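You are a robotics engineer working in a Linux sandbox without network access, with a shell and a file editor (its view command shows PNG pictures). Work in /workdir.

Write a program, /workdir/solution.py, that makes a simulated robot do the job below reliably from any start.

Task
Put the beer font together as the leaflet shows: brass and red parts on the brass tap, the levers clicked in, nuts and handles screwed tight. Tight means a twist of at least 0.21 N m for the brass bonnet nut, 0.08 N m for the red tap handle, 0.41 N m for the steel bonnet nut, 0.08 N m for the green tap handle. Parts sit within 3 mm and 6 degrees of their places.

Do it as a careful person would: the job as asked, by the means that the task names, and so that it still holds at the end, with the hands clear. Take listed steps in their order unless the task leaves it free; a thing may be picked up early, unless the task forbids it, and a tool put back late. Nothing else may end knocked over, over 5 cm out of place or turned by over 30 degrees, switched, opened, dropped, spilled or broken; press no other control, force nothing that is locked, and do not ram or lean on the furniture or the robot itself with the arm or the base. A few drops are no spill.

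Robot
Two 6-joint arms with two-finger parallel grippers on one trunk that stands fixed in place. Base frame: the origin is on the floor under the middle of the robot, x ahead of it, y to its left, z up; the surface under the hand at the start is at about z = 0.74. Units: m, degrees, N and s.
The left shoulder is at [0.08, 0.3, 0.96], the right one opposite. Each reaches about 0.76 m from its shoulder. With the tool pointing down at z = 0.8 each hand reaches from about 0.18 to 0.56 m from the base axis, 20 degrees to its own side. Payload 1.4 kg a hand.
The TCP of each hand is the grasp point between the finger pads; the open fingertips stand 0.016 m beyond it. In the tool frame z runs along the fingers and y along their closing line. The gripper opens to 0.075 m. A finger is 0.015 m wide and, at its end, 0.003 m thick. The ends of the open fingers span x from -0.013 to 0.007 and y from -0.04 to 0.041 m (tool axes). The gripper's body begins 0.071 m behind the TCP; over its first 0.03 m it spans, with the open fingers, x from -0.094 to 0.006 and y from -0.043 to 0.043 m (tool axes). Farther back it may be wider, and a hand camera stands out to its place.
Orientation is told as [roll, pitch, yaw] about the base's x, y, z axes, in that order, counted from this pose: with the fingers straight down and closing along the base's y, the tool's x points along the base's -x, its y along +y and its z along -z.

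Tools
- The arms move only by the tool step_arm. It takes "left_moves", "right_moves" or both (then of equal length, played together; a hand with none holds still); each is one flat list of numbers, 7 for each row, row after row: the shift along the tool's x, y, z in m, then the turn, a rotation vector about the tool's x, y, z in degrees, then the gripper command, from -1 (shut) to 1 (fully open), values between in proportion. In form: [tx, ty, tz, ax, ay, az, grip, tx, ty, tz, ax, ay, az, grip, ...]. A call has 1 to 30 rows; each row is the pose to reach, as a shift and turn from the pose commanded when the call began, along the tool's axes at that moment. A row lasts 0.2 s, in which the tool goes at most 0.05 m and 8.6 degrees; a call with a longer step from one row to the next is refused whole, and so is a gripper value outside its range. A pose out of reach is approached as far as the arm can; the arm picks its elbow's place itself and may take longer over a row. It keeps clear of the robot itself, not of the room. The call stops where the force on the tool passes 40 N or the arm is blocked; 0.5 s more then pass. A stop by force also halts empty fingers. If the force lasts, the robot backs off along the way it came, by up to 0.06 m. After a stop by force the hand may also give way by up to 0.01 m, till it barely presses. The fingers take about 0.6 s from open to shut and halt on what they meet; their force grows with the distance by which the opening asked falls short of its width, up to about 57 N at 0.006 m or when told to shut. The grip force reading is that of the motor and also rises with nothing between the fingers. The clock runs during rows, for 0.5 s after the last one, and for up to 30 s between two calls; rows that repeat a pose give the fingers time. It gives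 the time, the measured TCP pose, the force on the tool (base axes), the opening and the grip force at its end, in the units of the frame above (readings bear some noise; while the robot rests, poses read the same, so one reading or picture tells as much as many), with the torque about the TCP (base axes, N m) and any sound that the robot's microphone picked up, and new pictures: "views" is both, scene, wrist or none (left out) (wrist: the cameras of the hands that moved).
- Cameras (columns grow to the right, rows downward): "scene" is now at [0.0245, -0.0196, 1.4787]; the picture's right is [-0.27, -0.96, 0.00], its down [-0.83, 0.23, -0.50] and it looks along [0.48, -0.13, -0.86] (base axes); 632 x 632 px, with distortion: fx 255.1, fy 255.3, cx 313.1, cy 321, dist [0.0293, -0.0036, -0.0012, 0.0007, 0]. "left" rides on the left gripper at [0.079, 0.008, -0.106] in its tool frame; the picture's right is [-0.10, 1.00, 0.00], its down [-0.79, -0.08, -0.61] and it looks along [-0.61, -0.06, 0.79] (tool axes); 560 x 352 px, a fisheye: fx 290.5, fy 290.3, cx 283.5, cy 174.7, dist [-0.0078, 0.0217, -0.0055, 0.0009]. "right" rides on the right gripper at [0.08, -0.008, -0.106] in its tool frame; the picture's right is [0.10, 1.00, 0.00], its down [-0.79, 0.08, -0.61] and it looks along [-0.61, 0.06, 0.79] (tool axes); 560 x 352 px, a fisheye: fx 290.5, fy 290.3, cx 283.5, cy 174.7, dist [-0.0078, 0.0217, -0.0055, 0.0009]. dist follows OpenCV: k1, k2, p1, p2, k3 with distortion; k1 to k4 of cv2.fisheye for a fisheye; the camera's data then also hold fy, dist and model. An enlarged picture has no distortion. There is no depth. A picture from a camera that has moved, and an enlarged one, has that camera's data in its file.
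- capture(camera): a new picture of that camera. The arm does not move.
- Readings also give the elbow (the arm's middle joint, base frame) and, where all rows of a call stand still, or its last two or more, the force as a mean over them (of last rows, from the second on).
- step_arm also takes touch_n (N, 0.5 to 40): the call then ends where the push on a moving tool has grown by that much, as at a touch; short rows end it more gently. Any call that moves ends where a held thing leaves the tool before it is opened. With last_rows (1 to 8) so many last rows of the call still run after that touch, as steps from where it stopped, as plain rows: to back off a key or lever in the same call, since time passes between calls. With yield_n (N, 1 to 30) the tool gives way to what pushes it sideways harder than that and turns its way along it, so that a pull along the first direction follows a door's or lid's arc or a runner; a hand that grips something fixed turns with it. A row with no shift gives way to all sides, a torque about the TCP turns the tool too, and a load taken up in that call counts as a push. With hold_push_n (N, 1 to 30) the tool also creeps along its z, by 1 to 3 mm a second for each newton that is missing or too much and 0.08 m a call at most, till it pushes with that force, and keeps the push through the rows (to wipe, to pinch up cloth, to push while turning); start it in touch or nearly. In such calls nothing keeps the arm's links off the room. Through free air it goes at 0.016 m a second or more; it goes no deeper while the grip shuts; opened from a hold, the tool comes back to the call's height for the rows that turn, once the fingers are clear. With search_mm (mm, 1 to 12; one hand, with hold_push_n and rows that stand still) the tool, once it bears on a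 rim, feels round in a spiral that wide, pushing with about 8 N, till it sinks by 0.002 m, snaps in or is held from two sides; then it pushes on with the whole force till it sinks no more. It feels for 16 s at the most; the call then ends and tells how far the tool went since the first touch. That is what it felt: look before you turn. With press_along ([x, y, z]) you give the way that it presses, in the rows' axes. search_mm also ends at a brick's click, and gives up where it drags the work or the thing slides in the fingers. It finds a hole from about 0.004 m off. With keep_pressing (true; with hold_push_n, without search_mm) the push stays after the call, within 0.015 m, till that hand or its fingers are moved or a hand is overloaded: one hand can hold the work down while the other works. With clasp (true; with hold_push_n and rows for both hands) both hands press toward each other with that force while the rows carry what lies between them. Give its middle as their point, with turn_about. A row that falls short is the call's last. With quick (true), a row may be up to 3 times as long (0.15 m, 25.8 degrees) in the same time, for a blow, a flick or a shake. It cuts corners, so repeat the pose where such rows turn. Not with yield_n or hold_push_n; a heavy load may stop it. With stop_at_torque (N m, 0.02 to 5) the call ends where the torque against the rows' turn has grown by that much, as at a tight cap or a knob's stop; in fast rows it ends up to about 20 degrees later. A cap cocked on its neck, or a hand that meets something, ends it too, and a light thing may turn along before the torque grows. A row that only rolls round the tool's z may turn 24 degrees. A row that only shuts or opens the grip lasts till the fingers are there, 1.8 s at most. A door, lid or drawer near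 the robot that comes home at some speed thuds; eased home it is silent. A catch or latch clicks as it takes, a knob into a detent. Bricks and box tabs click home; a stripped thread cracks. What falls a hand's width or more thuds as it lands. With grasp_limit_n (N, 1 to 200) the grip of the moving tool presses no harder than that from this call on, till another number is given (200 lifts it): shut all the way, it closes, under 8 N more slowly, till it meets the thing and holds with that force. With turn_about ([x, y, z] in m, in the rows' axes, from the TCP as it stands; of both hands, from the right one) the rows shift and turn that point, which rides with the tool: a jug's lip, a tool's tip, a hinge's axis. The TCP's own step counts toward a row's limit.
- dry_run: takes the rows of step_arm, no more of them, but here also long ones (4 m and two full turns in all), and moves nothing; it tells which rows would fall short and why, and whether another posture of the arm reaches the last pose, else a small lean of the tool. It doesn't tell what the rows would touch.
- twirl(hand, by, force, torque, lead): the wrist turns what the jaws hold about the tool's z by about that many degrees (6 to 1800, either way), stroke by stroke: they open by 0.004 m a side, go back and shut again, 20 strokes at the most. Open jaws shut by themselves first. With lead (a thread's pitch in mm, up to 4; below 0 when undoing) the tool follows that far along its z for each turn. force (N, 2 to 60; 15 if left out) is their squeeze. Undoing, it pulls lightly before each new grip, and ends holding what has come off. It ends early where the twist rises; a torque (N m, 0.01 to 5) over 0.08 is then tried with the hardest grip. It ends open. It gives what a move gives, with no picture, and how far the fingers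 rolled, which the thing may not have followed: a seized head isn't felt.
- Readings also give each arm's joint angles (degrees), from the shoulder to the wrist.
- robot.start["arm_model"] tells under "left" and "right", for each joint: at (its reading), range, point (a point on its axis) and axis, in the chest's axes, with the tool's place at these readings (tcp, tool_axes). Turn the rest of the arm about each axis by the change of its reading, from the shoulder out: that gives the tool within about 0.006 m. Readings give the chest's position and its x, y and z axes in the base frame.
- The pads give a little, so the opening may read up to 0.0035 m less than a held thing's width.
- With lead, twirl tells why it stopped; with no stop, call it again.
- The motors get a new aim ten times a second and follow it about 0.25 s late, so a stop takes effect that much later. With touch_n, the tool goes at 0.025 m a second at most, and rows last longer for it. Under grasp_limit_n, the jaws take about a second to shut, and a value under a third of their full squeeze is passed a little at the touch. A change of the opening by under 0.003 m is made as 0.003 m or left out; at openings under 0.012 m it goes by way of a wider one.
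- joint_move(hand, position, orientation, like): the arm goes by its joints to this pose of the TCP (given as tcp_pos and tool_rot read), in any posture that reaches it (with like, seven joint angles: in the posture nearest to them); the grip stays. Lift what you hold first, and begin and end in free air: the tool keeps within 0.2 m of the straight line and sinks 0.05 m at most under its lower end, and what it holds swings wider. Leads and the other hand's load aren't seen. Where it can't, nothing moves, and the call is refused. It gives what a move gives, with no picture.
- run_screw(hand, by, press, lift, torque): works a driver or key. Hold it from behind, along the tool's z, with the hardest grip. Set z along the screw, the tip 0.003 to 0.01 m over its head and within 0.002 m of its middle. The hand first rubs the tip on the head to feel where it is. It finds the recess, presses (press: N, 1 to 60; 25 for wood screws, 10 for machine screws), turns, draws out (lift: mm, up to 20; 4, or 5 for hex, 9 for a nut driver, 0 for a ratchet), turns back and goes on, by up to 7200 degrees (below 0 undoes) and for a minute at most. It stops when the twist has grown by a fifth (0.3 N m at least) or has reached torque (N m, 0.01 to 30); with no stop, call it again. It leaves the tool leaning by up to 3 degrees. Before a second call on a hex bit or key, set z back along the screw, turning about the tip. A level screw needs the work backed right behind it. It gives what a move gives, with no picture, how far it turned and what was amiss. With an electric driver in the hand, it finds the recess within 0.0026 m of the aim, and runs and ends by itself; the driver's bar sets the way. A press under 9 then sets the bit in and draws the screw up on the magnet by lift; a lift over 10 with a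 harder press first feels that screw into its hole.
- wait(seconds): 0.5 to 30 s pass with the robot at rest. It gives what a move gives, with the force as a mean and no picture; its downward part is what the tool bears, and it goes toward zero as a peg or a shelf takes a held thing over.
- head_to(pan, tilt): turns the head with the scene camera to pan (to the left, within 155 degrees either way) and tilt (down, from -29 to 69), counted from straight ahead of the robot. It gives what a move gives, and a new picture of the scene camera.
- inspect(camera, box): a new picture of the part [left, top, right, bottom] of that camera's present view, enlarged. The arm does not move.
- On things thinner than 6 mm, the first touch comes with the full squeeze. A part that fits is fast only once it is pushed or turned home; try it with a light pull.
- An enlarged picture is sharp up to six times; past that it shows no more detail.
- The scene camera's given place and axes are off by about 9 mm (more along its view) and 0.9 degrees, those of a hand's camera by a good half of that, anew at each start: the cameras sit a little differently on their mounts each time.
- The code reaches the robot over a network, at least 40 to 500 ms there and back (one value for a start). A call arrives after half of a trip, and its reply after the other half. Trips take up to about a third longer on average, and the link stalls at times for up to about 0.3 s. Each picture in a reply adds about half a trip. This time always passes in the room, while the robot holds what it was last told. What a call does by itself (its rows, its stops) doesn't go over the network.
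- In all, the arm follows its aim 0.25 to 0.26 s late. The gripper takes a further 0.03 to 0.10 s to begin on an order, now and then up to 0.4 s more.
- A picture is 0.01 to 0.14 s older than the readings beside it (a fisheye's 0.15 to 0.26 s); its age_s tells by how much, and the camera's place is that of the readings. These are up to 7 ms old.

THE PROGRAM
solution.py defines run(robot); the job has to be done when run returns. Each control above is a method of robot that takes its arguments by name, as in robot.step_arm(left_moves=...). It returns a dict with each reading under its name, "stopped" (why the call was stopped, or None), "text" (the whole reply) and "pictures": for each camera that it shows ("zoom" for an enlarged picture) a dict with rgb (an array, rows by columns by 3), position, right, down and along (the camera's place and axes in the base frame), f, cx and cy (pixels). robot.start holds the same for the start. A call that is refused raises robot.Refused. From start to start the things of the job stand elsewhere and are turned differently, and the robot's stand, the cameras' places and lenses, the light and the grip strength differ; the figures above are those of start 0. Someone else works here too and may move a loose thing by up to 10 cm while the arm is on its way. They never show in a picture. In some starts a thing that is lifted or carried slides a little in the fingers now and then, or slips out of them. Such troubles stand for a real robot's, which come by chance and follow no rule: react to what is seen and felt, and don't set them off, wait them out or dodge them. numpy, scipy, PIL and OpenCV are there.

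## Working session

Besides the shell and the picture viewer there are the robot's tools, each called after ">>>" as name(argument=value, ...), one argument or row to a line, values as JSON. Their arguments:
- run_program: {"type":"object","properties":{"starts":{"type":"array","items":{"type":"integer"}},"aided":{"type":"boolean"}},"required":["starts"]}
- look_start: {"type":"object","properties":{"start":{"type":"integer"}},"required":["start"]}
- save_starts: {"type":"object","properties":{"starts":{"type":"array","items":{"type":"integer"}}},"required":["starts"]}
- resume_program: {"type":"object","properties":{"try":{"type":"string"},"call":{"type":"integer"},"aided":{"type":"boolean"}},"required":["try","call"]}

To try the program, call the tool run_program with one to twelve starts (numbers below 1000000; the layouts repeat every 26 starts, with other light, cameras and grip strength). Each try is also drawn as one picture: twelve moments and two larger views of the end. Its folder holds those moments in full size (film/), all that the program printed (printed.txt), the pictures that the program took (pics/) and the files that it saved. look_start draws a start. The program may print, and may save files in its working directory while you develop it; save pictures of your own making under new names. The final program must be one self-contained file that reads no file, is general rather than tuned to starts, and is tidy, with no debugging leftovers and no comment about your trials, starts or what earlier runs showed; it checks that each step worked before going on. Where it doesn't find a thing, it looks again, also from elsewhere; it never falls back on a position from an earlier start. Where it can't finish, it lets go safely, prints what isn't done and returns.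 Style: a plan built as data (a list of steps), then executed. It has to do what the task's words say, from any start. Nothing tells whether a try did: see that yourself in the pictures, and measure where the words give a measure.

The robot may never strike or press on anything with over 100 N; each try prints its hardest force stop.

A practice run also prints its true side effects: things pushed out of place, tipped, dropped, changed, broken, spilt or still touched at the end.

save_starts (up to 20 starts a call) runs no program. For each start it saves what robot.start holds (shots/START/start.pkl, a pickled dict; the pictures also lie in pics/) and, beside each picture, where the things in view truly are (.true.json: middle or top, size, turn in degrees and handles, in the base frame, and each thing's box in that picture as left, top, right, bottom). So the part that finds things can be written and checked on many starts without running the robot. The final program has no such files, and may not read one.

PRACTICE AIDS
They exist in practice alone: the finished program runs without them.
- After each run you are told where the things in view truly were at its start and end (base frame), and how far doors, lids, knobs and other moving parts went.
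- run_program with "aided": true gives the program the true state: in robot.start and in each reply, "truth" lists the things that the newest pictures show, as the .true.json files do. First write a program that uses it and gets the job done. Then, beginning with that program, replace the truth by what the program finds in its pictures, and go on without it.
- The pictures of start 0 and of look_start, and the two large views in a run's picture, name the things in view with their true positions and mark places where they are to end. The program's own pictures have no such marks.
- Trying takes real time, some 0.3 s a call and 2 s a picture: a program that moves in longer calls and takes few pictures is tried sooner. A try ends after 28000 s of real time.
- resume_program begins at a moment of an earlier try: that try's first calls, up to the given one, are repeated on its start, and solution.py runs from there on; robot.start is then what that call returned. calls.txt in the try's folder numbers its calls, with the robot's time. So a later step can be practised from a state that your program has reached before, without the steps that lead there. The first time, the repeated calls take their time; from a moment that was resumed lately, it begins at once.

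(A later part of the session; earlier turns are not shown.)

```bash
cd /workdir; cat src/f_scene.py src/e_models.py
```

```text
# ---------------------------------------------------------------------------------------------- the scene

SKINS = {kind: skin(shape) for kind, shape in SHAPES.items()}
MIDDLES = {kind: UP * points[:, 2].max() / 2 for kind, points in SKINS.items()}


def stances(kind):
    """The ways in which a part may rest on the bench or lean on something, with its middle over the origin."""
    tilts = {'lever': (94, 72, 116), 'handle': (87, 72, 104), 'badge': (-90,)}.get(kind, (0,))
    axes = (about(2, np.radians(np.arange(0, 360, 12) if tilts[0] else [0]))[:, None] @ about(1, np.radians(tilts))).reshape(-1, 3, 3)
    frames = pose(-axes @ MIDDLES[kind], axes)
    return shifted(frames, UP * (TABLE - apply(frames, SKINS[kind])[..., 2:].min(1)))


def standing(yaws, lean=0):
    return pose(UP * TABLE, about(2, np.radians(yaws)) @ about(1, lean))


@dataclass(eq=False)
class Part:
    """One of the twelve parts. Its frame is None while its place isn't known or it is in a hand."""
    kind: str
    tap: str
    frame: np.ndarray = None
    fitted: bool = False
    way: object = None  # by which it was taken to the tap, till it has been seen in its place there

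    @property
    def colour(self):
        if self.kind in ('badge', 'handle'):
            return {'brass': 'red', 'steel': 'green'}[self.tap]
        return 'white' if self.kind == 'ring' else self.tap

    @property
    def shape(self):
        return SHAPES[self.kind]

    @property
    def middle(self):
        return apply(self.frame, MIDDLES[self.kind])

    @property
    def screwed(self):
        return self.kind in ('nut', 'handle')

    def __str__(self):
        return f"{self.tap} tap's ring" if self.kind == 'ring' else f'{self.colour} {self.kind}'


def rested(kind, frame, eye, supports):
    """A pose that looks the same from the eye but rests on the bench or on the supports, or None."""
    marks = np.array([0 * UP, 2 * MIDDLES[kind]])
    places = apply(frame, marks)
    rays = unit(eye - places)
    lifts = np.arange(-36, 45) * MM
    if abs(frame[2, 2]) > 0.9:
        frames, cost = shifted(frame, lifts[:, None] * rays[0]), 0
    else:
        low, high = (places[k] + lift.reshape(-1, 1) * rays[k] for k, lift in enumerate(np.meshgrid(lifts[::2], lifts[::2])))
        axis = unit(high - low)
        axes = rotation(np.cross(frame[:3, 2], axis)) @ frame[:3, :3]
        frames = pose((low + high) / 2 - axis * MIDDLES[kind][2], axes)
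        cost = 0.3 * abs(np.linalg.norm(high - low, axis=-1) - marks[1, 2])
    points = np.c_[SKINS[kind], np.zeros(len(SKINS[kind]))]
    free = least_distance(frames, points, supports + [block(pose(UP * TABLE), (0, -900, -50), (900, 900, 0))]) > -1.2 * MM
    if not free.any():
        return None
    return frames[np.argmin(np.where(free, apply(frames, MIDDLES[kind])[:, 2] + cost, np.inf))]


def distinct(found, apart, point=np.zeros(3)):
    """Scored poses, the best first, without those that lie close to a better one."""
    kept = []
    for item in sorted(found, key=lambda item: -item[1]):
        if all(np.linalg.norm(apply(item[0], point) - apply(other[0], point)) > apart for other in kept):
            kept.append(item)
    return kept


def solids_of(things):
    return [piece.solid(frame) for shape, frame in things for piece in shape]


class Scene:
    """Where the font, the leaflet, the holders and the parts are."""

    def __init__(self):
        self.parts = {(kind, tap): Part(kind, tap) for kind in SHAPES for tap in NECKS}
        self.font = self.leaflet = self.bench = None
        self.holders, self.refuted = [], []

    def mount(self, part):
        """The top of the neck or of the socket that takes a part."""
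        neck = self.font @ NECKS[part.tap]
        return neck @ SOCKET_FROM_NECK if part.kind == 'badge' else neck

    def stack(self, part):
        """The shape of that socket, or of that tap with the other parts that are on it by now."""
        if part.kind == 'badge':
            return SOCKET
        others = [other for other in self.parts.values() if other.fitted and other.tap == part.tap and other.kind not in ('badge', part.kind)]
        return TAP[:4] + SEAM + NECK + [piece for other in others for piece in raised(other.shape, (other.frame - self.mount(part))[2, 3] / MM)]

    def area(self):
        """The stretch of bench round the font on which the parts lie."""
        return block(self.font, (FRONT - 13, -563, -50), (WALL, 563, 50))

    def fixtures(self):
        """The shapes and poses of all that stands tall."""
        found = [(TOWER, self.font), (LEAFLET, self.leaflet)]
        for neck in NECKS.values():
            found += [(TAP + NECK, self.font @ neck), (SOCKET, self.font @ neck @ SOCKET_FROM_NECK)]
        return found

    def supports(self):
        """The shapes and poses of the low things that a part may lie on."""
        return [(PLATE, self.font)] + [(HOLDERS[kind], frame) for kind, frame in self.holders]

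    def placed(self, without=()):
        """The shapes and poses of the parts."""
        return [(part.shape, part.frame) for part in self.parts.values() if part.frame is not None and part not in without]

    def things(self, without=()):
        return self.fixtures() + self.supports() + self.placed(without)

    def solids(self, without=()):
        """All that an arm has to keep clear of, with the robot's trunk and what lies beyond the mapped bench."""
        level = pose([*self.font[:2, 3], TABLE], self.font[:3, :3])
        tops = [((FRONT, -900, -80), (400, 900, 0)), ((-900, 360, -80), (400, 900, 0)), ((-900, -900, -80), (400, -480, 0))]
        return solids_of(self.things(without)) + [block(level, *corners, kind=Top) for corners in tops] + [
            block(pose(), (-200, -440, 700), (160, 440, 875)), block(self.font, (WALL, -900, 0), (400, 900, 900)),
            block(self.font, (-400, 600, 0), (200, 900, 100)), block(self.font, (-400, -900, 0), (200, -590, 170))]

    def solids_round(self, part):
        """The same without the neck or socket that takes a part, and without what is on it."""
        mount = self.mount(part)[:3, 3]
        return [solid for solid in self.solids([part]) if np.linalg.norm((solid.frame[:3, 3] - mount)[:2]) > 4 * MM or solid.frame[2, 3] < mount[2] - 20 * MM]

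    def things_round(self, part):
        """The shapes and poses of all that may hide that neck or socket."""
        mount = self.mount(part)[:3, 3]
        tall = self.fixtures() + [(other.shape, other.frame) for other in self.parts.values() if other.fitted]
        return [(shape, frame) for shape, frame in tall if np.linalg.norm((frame[:3, 3] - mount)[:2]) > 4 * MM]

    def wood(self, side):
        """For each place on the bench map, the share of bare wood in a square round it."""
        return cv2.blur(looks_like_wood(self.bench.rgb) * self.bench.seen, (int(side / self.bench.step),) * 2, borderType=cv2.BORDER_CONSTANT)

    def free_spots(self, kind, count):
        """Some poses in which a part could be laid down on bare wood."""
        random, size = np.random.default_rng(len(self.refuted)), 2 * MIDDLES[kind][2]
        places = self.bench.points[self.wood(size + 30 * MM) > 0.9]
        if not len(places):
            return []
        flat = [stance for stance in stances(kind) if np.isclose(stance[2, 2], stances(kind)[0][2, 2])]
        frames = shifted(random.choice(flat, 600), random.choice(places, 600) * [1, 1, 0])
        points = np.c_[SKINS[kind][::4], np.zeros(len(SKINS[kind][::4]))]
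        room = least_distance(shifted(frames, UP * 5 * MM), points, self.solids())
        return frames[room > 15 * MM][:count]

    def map_bench(self, head, step=0.8 * MM):
        tiles = [head.look(apply(self.font, [x, y, 0]), 0.16) for x in (-0.11, 0.1) for y in np.linspace(-0.48, 0.48, 5)]
        self.bench = BenchMap(tiles, apply(self.font, [-0.025, 0, 0]), (0.235, 0.58), step, self.area())

    def find_font(self, head):
        """Find the font by its base plate and then by its necks, and the leaflet behind it."""
        whole = head.look()
        bench = BenchMap([whole], (0.55, 0), (0.3, 0.45), 2 * MM)
        fits = []
        for guess in search(bench, PLATE, standing([-6, -3, 0, 3, 6]), 'black', 4 * MM, 2)[0]:
            close = head.look(apply(guess, [0.01, 0, 0]), 0.19)
            fits.append(fit([close], PLATE, guess, freedom((4, 4, 0), (0, 0, 2)), blurs=(4 * MM, 2 * MM, 1 * MM), spacing=4 * MM, cover=[(TOWER, guess)]))
        plate, score = max(fits, key=lambda item: item[1], default=(None, 0))
        if score < 0.3:
            raise Trouble('the font is not in sight')
        necks = [Lathe(NECK[0].corners / MM, neck, NECK[0].smooth) for neck in NECKS.values()]
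        self.font, _ = fit([head.look(apply(plate, [0.04, 0, 0.236]), 0.13)], necks, plate, freedom((5, 5, 2), (0, 0, 0.3)), blurs=(3 * MM, 1.2 * MM, 0.5 * MM))
        places = np.array(list(itertools.product(np.arange(0.03, 0.16, 0.008), np.arange(-0.5, 0.5, 0.008), [0])))
        guesses = shifted(standing([-6, -3, 0, 3, 6], LEAFLET_LEAN)[:, None], plate[:3, 3] * [1, 1, 0] + places).reshape(-1, 4, 4)
        scores = Match(whole, LEAFLET, guesses[len(guesses) // 2], 20 * MM).score(guesses, 6 * MM)
        self.leaflet, _ = fit([whole], LEAFLET, guesses[scores.argmax()], freedom((5, 5, 0), (0, 2, 2)), blurs=(5 * MM, 2 * MM), spacing=12 * MM)

    def trust(self, bench, colour, known=()):
        """Weights that take from a bench map what the things found so far account for."""
        out = np.ones(bench.rgb.shape, np.float32)
        for shape, frame in self.supports():
            for piece in shape:
                hull = outline(bench, apply(frame, skin([piece])))
                cv2.fillConvexPoly(out, hull, (*[0.6 if piece is PLATE[1] else 1] * 2, colour not in ('steel', 'white')))
            for pixel in bench.project(apply(frame, visible_edges(shape, frame, bench.position, 2 * MM)[0])):
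                cv2.circle(out, np.round(pixel).astype(int), 3, (0.25, 0.25, colour not in ('steel', 'white')), -1)
        for shape, frame in self.fixtures() + list(known):
            for piece in shape:
                hull = outline(bench, apply(frame, skin([piece])))
                cv2.polylines(cv2.fillConvexPoly(out, hull, 0), [hull], True, 0, 4)
        return out * bench.seen[..., None]

    def find_holders(self):
        self.holders = []
        for kind, shape in HOLDERS.items():
            trust = self.trust(self.bench, 'white', self.supports())
            guesses, _ = search(self.bench, shape, standing(range(-60, 61, 6)), 'white', 3 * MM, 4, trust)
            fits = [fit([self.bench], shape, guess, freedom((2, 2, 0), (0, 0, 3)), blurs=(2 * MM, 0.8 * MM), spacing=3 * MM) for guess in guesses]
            self.holders += [(kind, frame) for frame, score in distinct(fits, 0.05)[:2] if score > 0.3]

    def on_holders(self, part):
        """Scored poses of a ring or a badge where it came: on a holder."""
        found = []
        for frame in (frame @ ON_HOLDER[kind] for kind, frame in self.holders if kind == part.kind):
            if part.kind == 'badge':
                frame, score = fit([self.bench], part.shape, frame, freedom((1, 1, 0), (0, 1, 2)), blurs=(1.5 * MM, 0.6 * MM))
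                shares = {colour: painted(self.bench, apply(frame, skin(part.shape[:1])), colour) for colour in ('red', 'green')}
                if shares[part.colour] == max(0.08, *shares.values()):
                    found.append((frame, 0.6 + score))
            elif (frame[1, 3] > self.font[1, 3]) == (part.tap == 'brass'):
                found.append((frame, 1.0))
        return found

    def lying_loose(self, part, bench):
        """Scored poses at which a bench map shows something like the part."""
        shape, middle = part.shape, MIDDLES[part.kind]
        trust = self.trust(bench, part.colour, self.placed([part]) + [(holder[1:], frame) for holder, frame in self.supports()[1:]])
        blur = np.clip(middle[2] / 12, 1 * MM, 2.4 * MM)
        found = []
        for guess, rough in zip(*search(bench, shape, stances(part.kind), part.colour, blur, 5, trust)):
            lying = guess[2, 2] < 0.5
            level = along(guess[:3, 3], guess[:3, 2] * [1, 1, 0])[:3, :3] if lying else np.eye(3)
            ways = freedom((0, 2, 3), (4, 6, 0), level) if lying else freedom((2, 2, 0))
            frame, score = fit([bench], shape, guess, ways, middle, (blur, 0.6 * MM))
            frame = rested(part.kind, frame, bench.position, solids_of(self.supports()))
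            if frame is not None:
                inside, around = (painted(bench, apply(frame, skin(shape[:1])), part.colour, band) for band in (0, 10))
                if inside > (0.1 if part.kind == 'badge' else 0.22):
                    found.append((frame, (0.6 * rough + 0.4 * score) * (1 - 0.4 * around)))
        return found

    def refute(self, part):
        """Note that a part could not be taken where it seemed to be."""
        self.refuted.append((part, part.middle))

    def choose(self, part, found, least):
        """Take the best of some scored poses at which no hand has yet looked for the part in vain."""
        for frame, score in distinct(found, 0.015, MIDDLES[part.kind]):
            misses = [np.linalg.norm(apply(frame, MIDDLES[part.kind]) - place) < 0.012 for other, place in self.refuted if other is part]
            if score * 0.6 ** sum(misses) > least:
                part.frame = frame
                return True
        return False

    def survey(self, head):
        """Find the holders and all parts that aren't on the font yet."""
        loose = [self.parts[kind, tap] for kind in ('badge', 'ring', 'handle', 'nut', 'collar', 'lever') for tap in NECKS]
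        loose = [part for part in loose if not part.fitted]
        last_seen = [[] if part.frame is None else [(part.frame, 0.33)] for part in loose]
        for part in loose:
            part.frame = None
        self.map_bench(head)
        self.find_holders()
        for part, before in zip(loose, last_seen):
            if not self.choose(part, self.on_holders(part), 0.7):
                self.choose(part, self.lying_loose(part, self.bench) + before, 0.3)
        self.bench.fields.clear()


# ---------------------------------------------------------------------------------------------- the things of the job

def at_mm(x=0, y=0, z=0, axis=None):
    return pose(np.array([x, y, z]) * MM) if axis is None else along(np.array([x, y, z]) * MM, axis)


def drum(start, end, radius):
    length = np.linalg.norm(np.subtract(end, start))
    return Lathe([(0, 0), (radius, 0), (radius, length), (0, length)], at_mm(*start, np.subtract(end, start)))


def raised(shape, height):
    """A turned shape, moved along its axis by some millimetres."""
    return [Lathe(piece.corners / MM + [0, height], smooth=piece.smooth) for piece in shape]


def fingertips(gap):
    """The outline of both fingertips as a hand's own camera sees it, in the tool's frame."""
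    corners = np.array([(-17.2, 0, 2.2), (-4.7, 0, 16.3), (4.6, 0, 16.1), (6.2, 1.2, 15), (6.6, 2.4, 13.9), (7, 4.55, 0.1), (7, 6.4, -10.4)])
    return [Wire((corners + [0, gap / MM / 2, 0]) * [1, way, 1]) for way in (1, -1)]


SHAPES = {
    'badge': [Lathe([(0, -3), (26, -3), (27.45, -3), (31, -3), (31, 3), (0, 3)], at_mm(z=52, axis=(1, 0, 0))), Brick((-2.9, -11.9, 0), (2.9, 11.9, 23))],
    'lever': [Lathe([(0, 0), (4.9, 0), (7.5, 3), (7.5, 14), (3.95, 16.6), (3.95, 39.5), (4.4, 40), (4.4, 53), (3.4, 54), (0, 54)], smooth=[3, 4, 5, 6, 7])],
    'ring': [Lathe([(4.8, 0), (11, 0.3), (11, 4.4), (10.4, 5), (5.75, 5), (4.8, 4.2)])],
    'nut': [Lathe([(13, 0), (15.5, 0), (16, 0.5), (16, 17), (15, 18), (5.1, 18), (5.1, 15), (12, 15), (12, 1)], smooth=[1, 7, 8])],
    'collar': [Lathe([(4.9, 0), (10.5, 0), (10.3, 7), (9.9, 8.8), (8.8, 10), (5.4, 10), (4.9, 9.3)], smooth=[2, 3])],
    'handle': [Lathe([(0, 16), (9.3, 16), (13.9, 84), (13.1, 90), (10.7, 93.5), (7, 95), (0, 95)], smooth=range(7)),
               Lathe([(5.8, 0), (10, 0.1), (10, 16.3), (0, 16.3), (0, 14), (4.75, 14), (4.75, 0.9)], smooth=[5])],
}

# The font's frame lies on the bench, midway below the necks of the two taps.
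NECKS = {'brass': at_mm(0, 62, 236), 'steel': at_mm(0, -62, 236)}
SOCKET_FROM_NECK = at_mm(84.5, 0, 16)
NECK = [Lathe([(7.85, -31), (12.8, -31), (12.8, -14.8), (11.8, -14.8), (11.8, -1), (10.85, 0), (8.9, 0), (7.85, -1)], smooth=[0, 1, 3, 4])]
SOCKET = [Brick((-6.9, -15.6, -18), (6.9, 15.6, 0))]
TAP = [Lathe([(0, -25.3), (6.5, -25), (9.6, -23.3), (11.9, -21.3), (12.85, -18.5), (12.85, 30), (9.6, 30), (9.6, 54), (0, 54)], at_mm(z=-31.2, axis=(1, 0, 0)), range(9)),
       drum((24.8, 0, -31.2), (35, 0, -31.2), 15.75), drum((49.7, 0, -31.2), (56, 0, -31.2), 18.7),
       drum((-17, 0, -33), (-37.7, 0, -46.8), 5.2), drum((-35, 0, -46), (-42, 0, -80), 8)]
SEAM = [Wire([(12.8 * np.cos(a), 12.8 * np.sin(a), 12.8 * abs(np.cos(a)) - 31.1) for a in np.radians(range(0, 361, 15))])]
PLATE = [Brick((-104, -125, 0), (126, 125, 5)), Brick((-96, -112, 5), (13, 112, 23))]
TOWER = [drum((86, 0, 5), (86, 0, 12), 41), drum((86, 0, 5), (86, 0, 205), 28), drum((86, -108, 205), (86, 108, 205), 32)]
FRONT, WALL = -225, 190
LEAFLET = [Brick((0, -210, 0), (3, 210, 306))]
LEAFLET_LEAN = 13.5 * DEG
HOLDERS = {
    'ring': [Brick((-25, -78, 0), (25, 78, 15)), drum((0, 59, 15), (0, 59, 34), 10), drum((0, -50, 15), (0, -50, 25), 4), drum((0, 5, 15), (0, 5, 25), 7)],
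    'badge': [Brick((-25, -65, 0), (25, 65, 15)), Brick((-6, -46, 15), (6, -14, 30)), drum((0, 41, 15), (0, 41, 30), 4)],
}
ON_HOLDER = {'ring': at_mm(0, 5, 25), 'badge': at_mm(0, -30, 16)}
```

```bash
cd /workdir; cat src/g_plan.py
```

```text
# ---------------------------------------------------------------------------------------------- grips and ways

TIP_CORNERS = np.array([[7, 0, 16], [-5, 0, 16]]) * MM
HOVER = 35 * MM
RETREAT = pose([0, 0, -45 * MM])


def straddle(lean, beyond, low, flipped=False):
    """The tool's pose in the frame of a turned part: the fingertips reach beyond its axis and down to low (millimetres)."""
    axes = tool_axes(0, lean * DEG) @ about(2, flipped * np.pi)
    corners = TIP_CORNERS @ axes.T
    return pose([beyond * MM - corners[:, 0].max(), 0, low * MM - corners[:, 2].min()], axes)


@dataclass
class Grip:
    tool: np.ndarray  # in the part's frame
    width: float
    penalty: float
    for_tap: bool     # the others serve to bring a part to a better place on the bench

    @property
    def opening(self):
        return min(self.width + 11 * MM, FULL_GAP)


def upright_grips(width, *lows):
    return [Grip(straddle(lean, 7, low), width * MM, abs(lean - 35) / 200 + 0.2 * k, lean >= 0)
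            for k, low in enumerate(lows) for lean in (-15, 0, 12, 24, 32, 40, 47, 53, 60, 68)]


def side_grips(beyond, stations):
    """Grips across a long part; a station is the fingers' low, the width there, a penalty, and whether it suits the tap."""
    return [Grip(straddle(lean, beyond * depth, low, flipped), width * MM, abs(lean - 90) / 150 + penalty + 0.5 * (1 - depth), for_tap and not flipped)
            for low, width, penalty, for_tap in stations for lean in range(48, 133, 14) for flipped in (False, True) for depth in (1, 0.55)]


def rim_grips(width):
    """Grips across a badge's disc; the shallow ones can take it when it lies flat."""
    choices = [(lean, roll, 8) for lean in (30, 40, 50, 58, 65, 72, 80) for roll in (0, 15, -15, 30, -30, 40, -40, 48, -48)]
    choices += [(lean, roll, 15.5) for lean in (60, 70, 80, 90) for roll in (0, 30, -30)]
    grips = []
    for lean, roll, beyond in choices:
        axes = about(0, roll * DEG) @ tool_axes(0, lean * DEG)
        grips.append(Grip(pose(UP * 52 * MM - axes @ UP * beyond * MM, axes), width * MM, abs(roll) / 300 + abs(lean - 50) / 600 + 0.7 * (beyond > 8), True))
    return grips


@dataclass
class Fitting:
    """How a kind of part is held and put on. The heights are those of its foot over the neck or socket."""
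    grips: list
    squeeze: float
    ready: float     # clear of the tap
    entry: float     # where it has to be lined up
    release: float
    seat: float
    hole: float = 0  # how far above its foot it has to be lined up


LEVER_STATIONS = [(31, 8, 0, True), (41, 8.5, 0.15, True), (19, 8, 0.1, False), (2, 14.5, 0.1, False)]
HANDLE_STATIONS = [(3, 19.5, 0, True), (24, 21, 0.2, True), (46, 24, 0.3, True), (70, 27, 0.2, False)]
FITTINGS = {
    'badge': Fitting(rim_grips(61), 30, 18 * MM, 0, -17.5 * MM, -17.5 * MM),
    'lever': Fitting(side_grips(3.5, LEVER_STATIONS), 45, 16 * MM, 0, -18 * MM, -18 * MM),
    'ring': Fitting(upright_grips(21, -5, -1), 25, 52 * MM, 36 * MM, 9 * MM, 0),
    'nut': Fitting(upright_grips(31, 2, 7), 30, 48 * MM, 21 * MM, -4 * MM, -8 * MM, hole=15 * MM),
    'collar': Fitting(upright_grips(20, 1), 25, 50 * MM, 36 * MM, 12 * MM, 10 * MM),
    'handle': Fitting(side_grips(7, HANDLE_STATIONS), 45, 52 * MM, 36 * MM, 27 * MM, 20.5 * MM),
}


def upward(tools):
    """The way up that keeps a part between the fingers."""
    closing = tools[..., :3, 1]
    return unit(UP - closing * closing[..., 2:])


def rate(hand, passes, gap, solids):
    """How easily a hand gets through some poses (first axis), for each of many choices: 0 is barely, 1 is well."""
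    quality = hand.slack(passes).min(0) / (12 * DEG)
    reached = quality > 0
    if reached.any():
        room = hand.clearance(passes[:, reached].reshape(-1, 4, 4), gap, solids).reshape(len(passes), -1).min(0)
        quality[reached] = np.minimum(quality[reached], room / (12 * MM))
    return quality


def varied(merits, attempt):
    """Merits that are the more mixed up the more attempts have failed, so that the next one goes about it differently."""
    return merits * np.random.default_rng([attempt, len(merits)]).uniform(1 - 0.2 * min(attempt, 3), 1, len(merits))


def in_sight(eyes, point, solids):
    """From which of some places nothing blocks the view of a point."""
    probes = point + (eyes - point)[:, None] * np.linspace(0.12, 0.9, 14)[:, None]
    return least_distance(pose(probes.reshape(-1, 3)), np.zeros((1, 4)), solids).reshape(probes.shape[:2]).min(1) > 1 * MM


@dataclass
class Option:
    """A hand and a grip for a part whose frame is spun about its axis to suit them."""
    hand: Hand
    grip: Grip
    frame: np.ndarray
    quality: float


@dataclass
class Way:
    """A hand takes a part from source to target with one grip."""
    hand: Hand
    grip: Grip
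    source: np.ndarray
    target: np.ndarray
    merit: float
    to_tap: bool = True


def best_way(starts, ends):
    ways = [Way(a.hand, a.grip, a.frame, b.frame, min(a.quality, b.quality, 1) * (1 - a.grip.penalty + 0.05 * (min(a.quality, 2) + min(b.quality, 2))))
            for a in starts for b in ends if a.hand is b.hand and a.grip is b.grip]
    return max(ways, key=lambda way: way.merit, default=Way(None, None, None, None, 0))


class Planner:
    """Chooses the hand and the grip for one part."""

    def __init__(self, hands, scene, part, attempt=0):
        self.hands, self.scene, self.part, self.fitting, self.attempt = hands, scene, part, FITTINGS[part.kind], attempt
        self.spins = pose(axes=about(2, np.radians([0] if part.kind == 'badge' else range(0, 360, 10))))
        self.solids = scene.solids([part])

    def bench_passes(self, tools):
        return np.array([shifted(tools, share * HOVER * upward(tools)) for share in (0, 0.5, 1)])

    def tap_passes(self, tools):
        released = shifted(tools, UP * self.fitting.release)
        return np.array([released, released @ RETREAT, shifted(tools, UP * self.fitting.ready)])

    def options(self, frame, choices, passes, solids, rise=0.0):
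        """Those of some pairs of a hand and a grip that can be used on the part in a pose, each with its best spin."""
        frames = (frame if self.part.kind == 'badge' else along(frame[:3, 3], frame[:3, 2])) @ self.spins
        found = []
        for (hand, grip), favour in zip(choices, varied(np.ones(len(choices)), max(self.attempt - 1, 0))):
            tools = frames @ grip.tool
            usable = np.flatnonzero((abs(tools[:, 2, 1]) < 0.75) & (tools[:, 2, 2] < 0.5) & (hand.slack(tools) > 0))
            if len(usable):
                way = passes(tools[usable])
                quality = rate(hand, way, grip.opening, solids)
                quality *= np.where(in_sight(hand.camera(way[-1])[:, :3, 3], apply(frame, MIDDLES[self.part.kind]) + UP * rise, solids), 1, 0.4)
                best = np.argmax(np.minimum(quality, 1.5) * (1 - 0.8 * abs(tools[usable, 2, 1])) + 0.02 * quality)
                found.append(Option(hand, grip, frames[usable[best]], favour * min(quality[best], 2 * favour ** 3)))
        return [option for option in found if option.quality > 0]

    def on_bench(self, frame, choices, solids=None):
        return self.options(frame, choices, self.bench_passes, solids or self.solids)

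    def way(self):
        """The way to the tap or, if that is poor, to a free spot on the bench from which there is a good one."""
        part, scene = self.part, self.scene
        choices = list(itertools.product(self.hands, self.fitting.grips))
        at_tap = self.options(scene.mount(part), [choice for choice in choices if choice[1].for_tap], self.tap_passes, scene.solids_round(part), self.fitting.ready)
        here = self.on_bench(part.frame, choices)
        if max((option.quality for option in here), default=0) < 0.1:
            here = self.on_bench(part.frame, choices, scene.solids([other for other in scene.parts.values() if not other.fitted])) or here
        best = best_way(here, at_tap)
        return best if best.merit > 0.45 else self.detour(*map(leading, (here, at_tap)), best)

    def detour(self, here, at_tap, best):
        bar = 1.4 * best.merit
        for frame in self.scene.free_spots(self.part.kind, 80) if here else ():
            second = best_way(self.on_bench(frame, [(option.hand, option.grip) for option in at_tap]), at_tap)
            if second.merit < max(bar, 0.45):
                continue
            first = best_way(here, self.on_bench(frame, [(option.hand, option.grip) for option in here]))
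            merit = min(first.merit, second.merit) * (0.7 + 0.3 * min(second.merit, 1))
            if merit > bar:
                best, bar, first.to_tap = first, merit, False
            if bar > 0.8 * best_way(here, here).merit and not best.to_tap:
                break
        return best


def leading(options, count=4):
    """The best few options of each hand."""
    ranked = sorted(options, key=lambda option: -min(option.quality, 1) * (1 - option.grip.penalty))
    return [option for k, option in enumerate(ranked) if sum(other.hand is option.hand for other in ranked[:k]) < count]


SIGHT = unit([-0.35, 0, 0.94])


def spotter_pose(spotter, worker, scene, part, frame, attempt):
    """A pose from which the idle hand's camera sees a part and its place on the font across the working hand's view; or None."""
    mount, angles = scene.mount(part)[:3, 3], np.radians(range(0, 360, 30))
    point, marks = mount + UP * FITTINGS[part.kind].entry, apply(frame, SKINS[part.kind][SKINS[part.kind][:, 2] < 25 * MM])
    surroundings = mount + MM * np.array([(20 * np.cos(a), 20 * np.sin(a), z) for a in angles for z in (-12, 0, 20)])
    headings, leans, distances = (a.ravel() for a in np.meshgrid(np.radians(range(-110, 111, 10)), np.radians(range(25, 91, 13)), (0.26, 0.31, 0.37)))
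    axes = tool_axes(headings, leans)
    tools = pose(point - np.einsum('nij,nj->ni', axes, spotter.mount[:3, 3] + distances[:, None] * SIGHT), axes)
    tools = np.concatenate([[spotter.tool], tools])
    quality = np.minimum(rate(spotter, tools[None], spotter.gap, scene.solids() + worker.solids()) / 2, 1)
    tools, quality = tools[quality > 0.4], quality[quality > 0.4]
    if not len(tools):
        return None
    cameras, screens, things = spotter.camera(tools), worker.screens(worker.tool), scene.things_round(part)
    offsets = point - cameras[:, :3, 3]
    facing = np.einsum('nij,j,ni->n', tools[:, :3, :3], SIGHT, unit(offsets)) > np.cos(12 * DEG)
    across = np.linalg.norm(np.cross(unit(offsets), unit(point - worker.camera(worker.tool)[:3, 3])), axis=-1)
    seen = np.array([(1 - screened(screens, marks, eye).mean()) * (1 - hidden(surroundings, eye, things, 0.25).mean()) ** 3 for eye in cameras[:, :3, 3]])
    merit = facing * quality ** 0.5 * across * seen / np.linalg.norm(offsets, axis=-1) ** 0.5
    merit *= np.where(abs(tools - spotter.tool).max((1, 2)) < 1e-9, 0.5 if attempt else 1.25, 1)
    return tools[varied(merit, attempt).argmax()] if merit.max() > 0.25 else None


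@dataclass
class Thread:
    """How a part is screwed down; twists are in newton metres."""
    turns: float
    width: float
    low: float       # of the fingertips over the part's foot, in millimetres
    stop: float      # the twist that ends a quick stroke
    squeezes: tuple  # for the quick strokes, and then for each try at tightening
    needed: float
    aim: float


THREADS = {
    ('nut', 'brass'): Thread(3, 31 * MM, 2, 0.17, (25, 50, 70), 0.21, 0.42),
    ('nut', 'steel'): Thread(3, 31 * MM, 2, 0.2, (30, 70), 0.41, 0.7),
    ('handle', 'brass'): Thread(4, 19.5 * MM, 6, 0.14, (25, 35, 50), 0.08, 0.27),
    ('handle', 'steel'): Thread(4, 19.5 * MM, 6, 0.14, (25, 35, 50), 0.08, 0.27),
}


def stroke_plan(hands, scene, part):
    """The hand, the grip and the headings, from first to last, of the longest easy clockwise stroke round a part."""
    fitting, thread = FITTINGS[part.kind], THREADS[part.kind, part.tap]
    headings, best = np.radians(range(120, -121, -5)), (0,)
    frames, solids = pose(scene.mount(part)[:3, 3], about(2, headings)), scene.solids_round(part)
    for hand, lean in itertools.product(hands, (62, 70, 80, 90)):
        held = straddle(lean, 10, thread.low)
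        tools = shifted(frames @ held, UP * fitting.seat)
        quality = rate(hand, np.array([tools, tools @ RETREAT, shifted(tools, UP * 8 * MM)]), thread.width + 16 * MM, solids)
        for first, count in itertools.product(range(len(headings)), range(7, 24)):
            span = quality[first:first + count]
            merit = len(span) * min(span.min(), 0.8) + np.minimum(span, 2).mean()
            if span.min() > 0.3 and merit > best[0]:
                best = merit, hand, held, headings[first:first + count]
    if not best[0]:
        raise Trouble('no hand can turn it')
    return best[1:]


def overlook_pose(hand, spot, solids):
    """A pose from which a hand's camera looks steeply down on a spot of the bench, or None."""
    headings, leans, distances = (a.ravel() for a in np.meshgrid(np.radians(range(-90, 91, 15)), np.radians(range(-25, 26, 10)), (0.3, 0.36, 0.42)))
    axes = tool_axes(headings, leans)
    tools = pose(spot - np.einsum('nij,nj->ni', axes, hand.mount[:3, 3] + distances[:, None] * hand.mount[:3, 2]), axes)
    merit = np.minimum(rate(hand, tools[None], hand.gap, solids), 2) * -(axes @ hand.mount[:3, 2])[:, 2] * distances
    return tools[merit.argmax()] if merit.max() > 0.25 else None


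def calibration_poses(hand, scene, solids, count):
    """Poses with widely differing joint angles, in each of which the hand's camera looks at bare wood."""
    random, tries = np.random.default_rng(0), 6000
    wood = scene.wood(0.16)
    spots = random.choice(scene.bench.points[wood >= min(0.6, np.percentile(wood, 80))], tries)
    axes = tool_axes(random.uniform(-120, 120, tries) * DEG, random.uniform(-35, 22, tries) * DEG) @ about(0, random.uniform(-28, 28, tries) * DEG)
    rays = axes @ hand.mount[:3, 2]
    tools = pose(spots - rays * random.uniform(0.24, 0.34, (tries, 1)) - axes @ hand.mount[:3, 3], axes)
    tools = tools[(rays[:, 2] < -0.55) & (hand.slack(tools) > 15 * DEG)][:500]
    tools = tools[hand.clearance(tools, FULL_GAP, solids) > 0.9 * FAR]
    q, chosen = hand.joints(tools) * [2, 2, 2, 1.5, 1.5, 0.6], [0]
    while len(chosen) < min(count, len(tools)):
        chosen.append(cdist(q, q[chosen]).min(1).argmax())
    return tools[chosen[:len(tools)]]
```

```bash
cd /workdir; cat src/c_motion.py; ls runs; cat nt.sh go.sh mk.sh
```

```text
# ---------------------------------------------------------------------------------------------- motion

STIFFNESS = np.array([200, 300, 350, 14, 14, 20])
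RUN_UP = np.radians([0.6, 1.2, 1.5, 1.5, 1.2, 1.2])
FAR = 0.03


@dataclass
class Solid:
    """A box, or a drum about its z axis, swollen by a radius; with two zero sides it is a rod."""
    frame: np.ndarray
    half: np.ndarray
    radius: float = 0.0
    drum: bool = False

    def __post_init__(self):
        self.extent = abs(self.frame[:3, :3]) @ self.half + self.radius

    def distance(self, points):
        local = abs((points - self.frame[:3, 3]) @ self.frame[:3, :3])
        if self.drum:
            local[..., 0], local[..., 1] = np.hypot(local[..., 0], local[..., 1]), 0
        over = local - self.half
        return np.linalg.norm(np.maximum(over, 0), axis=-1) + np.minimum(over.max(-1), 0) - self.radius

    def room(self, points, radii):
        return self.distance(points) - radii


class Top(Solid):
    """A table. Its height is well known and a touch does no harm, so less room to it will do."""

    def room(self, points, radii):
        return 4 * super().room(points, radii) + 8 * MM


def block(frame, low, high, radius=0.0, kind=Solid):
    """A solid between two corners, given in millimetres in a frame."""
    low, high = np.multiply(low, MM), np.multiply(high, MM)
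    return kind(frame @ pose((low + high) / 2), np.maximum((high - low) / 2 - radius * MM, 0), radius * MM)


def rod(frame, start, end, radius):
    start, end = np.multiply(start, MM), np.multiply(end, MM)
    return Solid(frame @ along((start + end) / 2, end - start), np.array([0, 0, np.linalg.norm(end - start) / 2]), radius * MM)


FINGER = ((16, -5, 2), (10, -12, 4), (3, -18, 6), (-5, -25, 8), (-14, -34, 11), (-25, -45, 17), (-38, -62, 25), (-50, -99, 36), (-67, -99, 36))


def finger(gap, way, cuts=FINGER):
    """Points in millimetres on one finger, from cuts across it: z, the x of its slanted edge, and its thickness."""
    return [(x, way * (gap / MM / 2 + y), z, 0) for z, back, thick in cuts for x in np.linspace(7, back, 2 + int(-back / 14)) for y in (0, thick)]


def finger_balls(gap):
    return np.array(finger(gap, 1) + finger(gap, -1)) * MM


# Rows of x, y, z and radius, with a margin, in the axes of the tool and of the arm's links.
HAND_BALLS = MM * np.array([(x, y, -80, 18) for x in (-88, -58, -28, -4) for y in (-34, -12, 12, 34)]
                           + [(-44, 0, z, 38) for z in (-110, -140, -175)] + [(-88, 0, -110, 22)]
                           + [(x, 0, -124, 14) for x in (0, 20, 40, 60)] + [(85, y, -120, 21) for y in (-9, 9)])
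LINK_BALLS = {1: MM * np.array([(0, 0, z, 48) for z in range(-240, 1, 48)]),
              2: MM * np.array([(x, 0, 0, 44) for x in range(-240, 1, 40)]),
              3: MM * np.array([(50, 0, 0, 42), (72, 0, 0, 49), (20, 0, 45, 34)])}


def screen(balls, margin=0.7 * MM):
    """The faces of the convex hull around some balls, as something that blocks a camera's view."""
    points = balls[:, None, :3] + (balls[:, None, 3:] + margin) * unit(list(itertools.product((-1, 1), repeat=3))) * 1.3
    return ConvexHull(points.reshape(-1, 3)).equations


def screened(screens, points, eye):
    blocked = np.zeros(len(points), bool)
    for faces in screens:
        there, here = points @ faces[:, :3].T + faces[:, 3], faces[:, :3] @ eye + faces[:, 3]
        share = there / (there - here + 1e-12)
        entry, leave = np.where(there > here, share, 0).max(1), np.where(there < here, share, 1).min(1)
        blocked |= (np.maximum(entry, 0) < np.minimum(leave, 1)) & (here > 0).any()
    return blocked


def least_distance(frames, balls, solids):
    """How far some balls that ride on a frame stay from all solids, for each of many frames."""
    points = apply(frames, balls[:, :3])
    least = np.full(points.shape[:-2], FAR)
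    low, high = (points - balls[:, 3:]).min(-2) - FAR, (points + balls[:, 3:]).max(-2) + FAR
    for solid in solids:
        near = ((solid.frame[:3, 3] + solid.extent > low) & (solid.frame[:3, 3] - solid.extent < high)).all(-1)
        if near.any():
            least[near] = np.minimum(least[near], solid.room(points[near], balls[:, 3]).min(-1))
    return least


class Link:
    """The robot's controls, with the newest of each reading kept."""

    def __init__(self, robot):
        self.robot = robot
        self.readings, self.sounds = dict(robot.start), []

    def call(self, control, **arguments):
        reply = getattr(self.robot, control)(**arguments)
        self.readings.update(reply)
        if reply.get('heard'):
            self.sounds.append(str(reply['heard']))
        return reply

    def pause(self):
        """Let the arms come to rest, so that the next picture shows them where they are read."""
        self.call('wait', seconds=0.5)


class Hand:
    """One arm with its gripper and camera. Poses given and returned are true ones, not the motors' readings."""

    def __init__(self, link, side, calibration):
        self.link, self.side, self.calibration = link, side, calibration
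        self.arm = calibration.arms[side]
        self.grip, self.aim = 1.0, self.read
        self.lens = View(link.robot.start['pictures'][side])
        self.mount = inverse(self.read) @ self.lens.told
        self.reset_aim()

    def reading(self, name):
        return np.array(self.link.readings[f'{self.side}_{name}'], float)

    @property
    def q(self):
        return np.radians(self.reading('joint angles'))[Arm.JOINTS]

    @property
    def read(self):
        return pose(self.reading('tcp_pos'), Rotation.from_euler('xyz', self.reading('tool_rot'), degrees=True).as_matrix() @ TOOL_DOWN)

    @property
    def tool(self):
        return self.calibration.correction(self.side, self.q) @ self.read

    @property
    def gap(self):
        return float(self.reading('finger_gap'))

    def joints(self, tools):
        """The motors' angles that bring the tool to these poses."""
        q = self.arm.solve(tools)
        return q - self.calibration.error(self.side, q)

    def tools(self, q):
        return self.arm.forward(q + self.calibration.error(self.side, q))

    def slack(self, tools):
        return self.arm.slack(self.joints(tools))

    def clearance(self, tools, gap, solids, load=None):
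        """How far fingers, hand, arm and load stay from the solids, and the hand from its own arm, at each pose."""
        links = self.arm.chain(self.arm.solve(tools))[0]
        riders = [(tools, finger_balls(gap)), (tools, HAND_BALLS), (links[2], LINK_BALLS[2]), (links[3], LINK_BALLS[3])]
        least = [least_distance(*rider, solids) for rider in riders + ([] if load is None else [(tools, load)])]
        own = rod(np.eye(4), (0, 0, -330), (0, 0, -60), 50).distance(apply(inverse(links[1]) @ tools, HAND_BALLS[:, :3]))
        return np.min(least + [(own - HAND_BALLS[:, 3]).min(-1)], 0)

    def solids(self):
        """This arm as something for the other one to keep clear of."""
        links, tool = self.arm.chain(self.arm.solve(self.tool))
        return [rod(links[1], (0, 0, -330), (0, 0, 0), 60), rod(links[2], (-245, 0, 0), (0, 0, 0), 55),
                rod(links[3], (0, 0, 0), (75, 0, 0), 55), block(tool, (-110, -65, -210), (110, 65, 25))]

    def follow(self, tools, lead=0.0, **options):
        """Aim at the poses in turn, a row each; lead is by how much the joints are aimed beyond them."""
        return self.send(self.joints(np.reshape(tools, (-1, 4, 4))) + lead, **options)

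    def give(self, forces):
        """How far the soft joints give way to each of some forces on the tool."""
        return np.atleast_2d(forces) @ self.arm.jacobian(self.q[None])[0, :3] / STIFFNESS

    def press(self, forces):
        """Push with the forces in turn, a row each, and then ease off."""
        return self.send(self.arm.solve(self.aim) + self.give([*forces, (0, 0, 0)]))

    @property
    def lead(self):
        """By how much the joints are aimed beyond where sag and friction have left them."""
        return self.arm.solve(self.aim) - self.joints(self.tool)

    def send(self, q, **options):
        """Pass through aims that are given as the motors' angles; returns why the arm stopped short, or None."""
        aims = self.arm.forward(np.clip(q, *(self.arm.limits + [DEG, -DEG]).T))
        aims = np.concatenate([line(a, b, 0.045, 8.2 * DEG) for a, b in zip([self.aim, *aims], aims)])
        for first in range(0, len(aims), 30):
            steps = inverse(self.aim) @ aims[first:first + 30]
            stop = self.step(np.c_[steps[:, :3, 3], np.degrees(rotation_vector(steps[:, :3, :3]))], **options)
            if stop:
                return stop
            self.aim = aims[first:first + 30][-1]
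        return None

    def step(self, moves, **options):
        """Send rows of shifts and turns with the present grip; returns why the arm stopped short, or None."""
        rows = np.c_[moves, np.full(len(moves), self.grip)]
        reply = self.link.call('step_arm', **{f'{self.side}_moves': rows.ravel().tolist()}, **options)
        stop = reply['stopped'] or 'out of reach' in reply['text'] and 'out of reach'
        if stop:
            self.reset_aim()
        return stop or None

    def reset_aim(self):
        """Rows count from the last aim, so set that to a known pose: the one that is read now."""
        self.aim = self.read
        with contextlib.suppress(self.link.robot.Refused):
            self.link.call('joint_move', hand=self.side, position=self.reading('tcp_pos').tolist(),
                           orientation=self.reading('tool_rot').tolist(), like=self.reading('joint angles').tolist())

    def move(self, goal, step=0.02):
        """Go straight to a pose, keeping the present lead, which makes up for sag and friction."""
        unhindered(self.follow(line(self.tool, goal, step), self.lead))

    def come_down(self, goal, lead=0.0):
        """Reach a pose from just above it. Each joint comes from the same side every time, so friction leaves the same miss."""
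        q = self.joints(goal)
        back = self.joints(shifted(goal, UP * 10 * MM)) - q
        back = np.where(back < 0, -1, 1) * np.maximum(abs(back), RUN_UP)
        sways = self.arm.jacobian(q[None])[0, :3]
        back[[0, 4, 5]] = RUN_UP[[0, 4, 5]] * [1, -np.sign(sways[:, 0] @ sways[:, 4]), 1]
        unhindered(self.send(q + lead + np.outer([1, 1, 0.75, 0.5, 0.3, 0.12, 0], back)))

    def work_fingers(self, grip, rows, **options):
        """Set the grip while the arm stands still, once more if that call is cut short."""
        self.grip = float(np.clip(grip, -1, 1))
        if self.step(np.zeros((rows, 6)), **options):
            self.step(np.zeros((rows, 6)), **options)

    def open(self, gap):
        self.work_fingers(2 * gap / FULL_GAP - 1, 2)

    def squeeze(self, force):
        self.work_fingers(-1, 3, grasp_limit_n=force)

    def route(self, goal, gap, solids, load=None, margin=0.015):
        """Poses along a free way to the goal, found by joining random waypoints to both ends; or None."""
        ends = np.array([self.q, self.joints(goal)])
        room = self.clearance(self.tools(ends), gap, solids, load) - 2 * MM

        def between(a, b):
            return np.linspace(a, b, 2 + int(abs(b - a).sum() / (3 * DEG)))

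        def free(a, b):
            q = between(a, b)
            needed = np.minimum(margin, (room + 0.02 * abs(q[:, None] - ends).sum(-1)).min(1))
            return all((self.clearance(self.tools(q[::k]), gap, solids, load) >= needed[::k]).all() for k in (6, 1))

        random, trees = np.random.default_rng(0), [[[ends[0]]], [[ends[1]]]]
        for attempt in range(400):
            spread = min(attempt, 60) * 0.5 * DEG
            via = ends[0] + random.random() * (ends[1] - ends[0]) + spread * (random.normal(size=6) - [0, 0.8, 0.4, 0, 0, 0])
            if attempt and self.arm.slack(via) < 3 * DEG:
                continue
            nearest = [min(tree, key=lambda way: abs(way[-1] - via).sum()) for tree in trees]
            joined = [free(way[-1], via) for way in nearest]
            if all(joined):
                way = nearest[0] + [via] + nearest[1][::-1]
                return thin_out(self.tool, self.tools(np.concatenate([between(a, b) for a, b in zip(way, way[1:])])))
            for tree, way, ok in zip(trees, nearest, joined):
                if ok:
                    tree.append(way + [via])
        return None

    def look(self, point=None, half=0.05):
        """A picture from the hand's camera: all of its view, or what lies within half of a point."""
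        if point is None:
            view = View(self.link.call('capture', camera=self.side)['pictures'][self.side])
        else:
            box = zoom_box(self.lens, self.camera(self.tool), point, half)
            view = View(self.link.call('inspect', camera=self.side, box=box)['pictures']['zoom'])
        view.frame, view.screens = self.camera(self.tool), self.screens(self.tool)[:5]
        return view

    def screens(self, tool):
        """Fingers, palm, wrist and arm as things that block a camera's view."""
        pieces = [finger(self.gap, way, cuts) for way in (1, -1) for cuts in (FINGER[:6], FINGER[5:])]
        pieces += [[(x, y, z, 0) for x in (-99, 7) for y in (-46, 46) for z in (-67, -92)], [(-44, 0, z, 32) for z in (-110, -190)]]
        pieces = [np.c_[apply(tool, piece[:, :3]), piece[:, 3]] for piece in (np.array(piece) * MM for piece in pieces)]
        joints = np.array([[*link[:3, 3], 0.045] for link in self.arm.chain(self.arm.solve(tool))[0]])
        return [screen(piece) for piece in pieces + [joints[k:k + 2] for k in range(3)]]

    def camera(self, tools):
        return tools @ self.mount @ small_pose(self.calibration.seats[self.side])


class Head:
    """The scene camera, turned to the bench once and left there."""

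    def __init__(self, link, calibration):
        self.link, self.calibration = link, calibration
        self.lens = View(link.call('head_to', pan=0, tilt=60)['pictures']['scene'])

    @property
    def frame(self):
        return self.lens.told @ small_pose(self.calibration.head)

    def look(self, point=None, half=None):
        if point is None:
            view = View(self.link.call('capture', camera='scene')['pictures']['scene'])
        else:
            view = View(self.link.call('inspect', camera='scene', box=zoom_box(self.lens, self.frame, point, half))['pictures']['zoom'])
        view.frame = self.frame
        return view


def unhindered(stop):
    if stop:
        raise Trouble(f'the arm did not get there: {stop}')


def thin_out(start, tools, step=0.04, turn=8 * DEG):
    """As few of the closely spaced poses as a row's limits allow."""
    kept = [start]
    for tool, following in zip(tools, tools[1:]):
        change = inverse(kept[-1]) @ following
        if np.linalg.norm(change[:3, 3]) > step or np.linalg.norm(rotation_vector(change[:3, :3])) > turn:
            kept.append(tool)
    return np.array(kept[1:] + [tools[-1]])


def zoom_box(lens, frame, point, half):
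    middle = lens.project(np.asarray(point, float), frame)
    reach = min(lens.focal[0] * half / np.linalg.norm(point - frame[:3, 3]), lens.size.min() / 2 - 1)
    middle = np.clip(middle, reach, lens.size - 1 - reach)
    return [int(round(v)) for v in (*(middle - reach), *(middle + reach))]
002_start1
003_start0
005_start0
006_start0
007_start1
007_start2
007_start3
007_start4
007_start5
007_start6
008_start0
009_start0
010_start10
010_start11
010_start12
010_start13
010_start14
010_start15
010_start30
010_start31
010_start32
010_start7
010_start8
010_start9
011_start0
012_start0
013_start0
014_start0
015_start0
016_start0
017_start0
018_start0
019_start0
036_start0
037_start1
037_start2
037_start3
037_start4
037_start5
037_start6
037_start7
037_start9
038_start10
038_start11
038_start12
038_start4
038_start7
038_start8
#!/bin/bash
# nt.sh RUN [lo hi] : notes without the small stuff
grep -v "fit register\|fit look_at\|fit observe\|fit height\|settle miss" runs/$1/notes.txt | awk -v lo=${2:-0} -v hi=${3:-99999} '{n=substr($1,2)+0} n>=lo&&n<=hi' | sed 's/  */ /g;s/\[ /[/g;s/ \]/]/g' | cut -c1-${W:-150}
#!/bin/bash
# go.sh RUN K FIXED [END] : build a resume experiment, print the call number
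cat > e12.py <<X
def main(robot):
    global ATTEMPTS
    ${STRICT-ATTEMPTS=1;Job.recover=lambda *s:None}
    load_state(robot,'$1',$2,'$3').execute(PLAN[$2:$4])
X
./mk.sh e12.py; python3 -c "import ast,pickle;ast.parse(open('solution.py').read());print('call',pickle.load(open('runs/$1/state$2.pkl','rb'))['n'])"
#!/bin/bash
cat src/[a-x]_*.py dev.py $1 > solution.py
```

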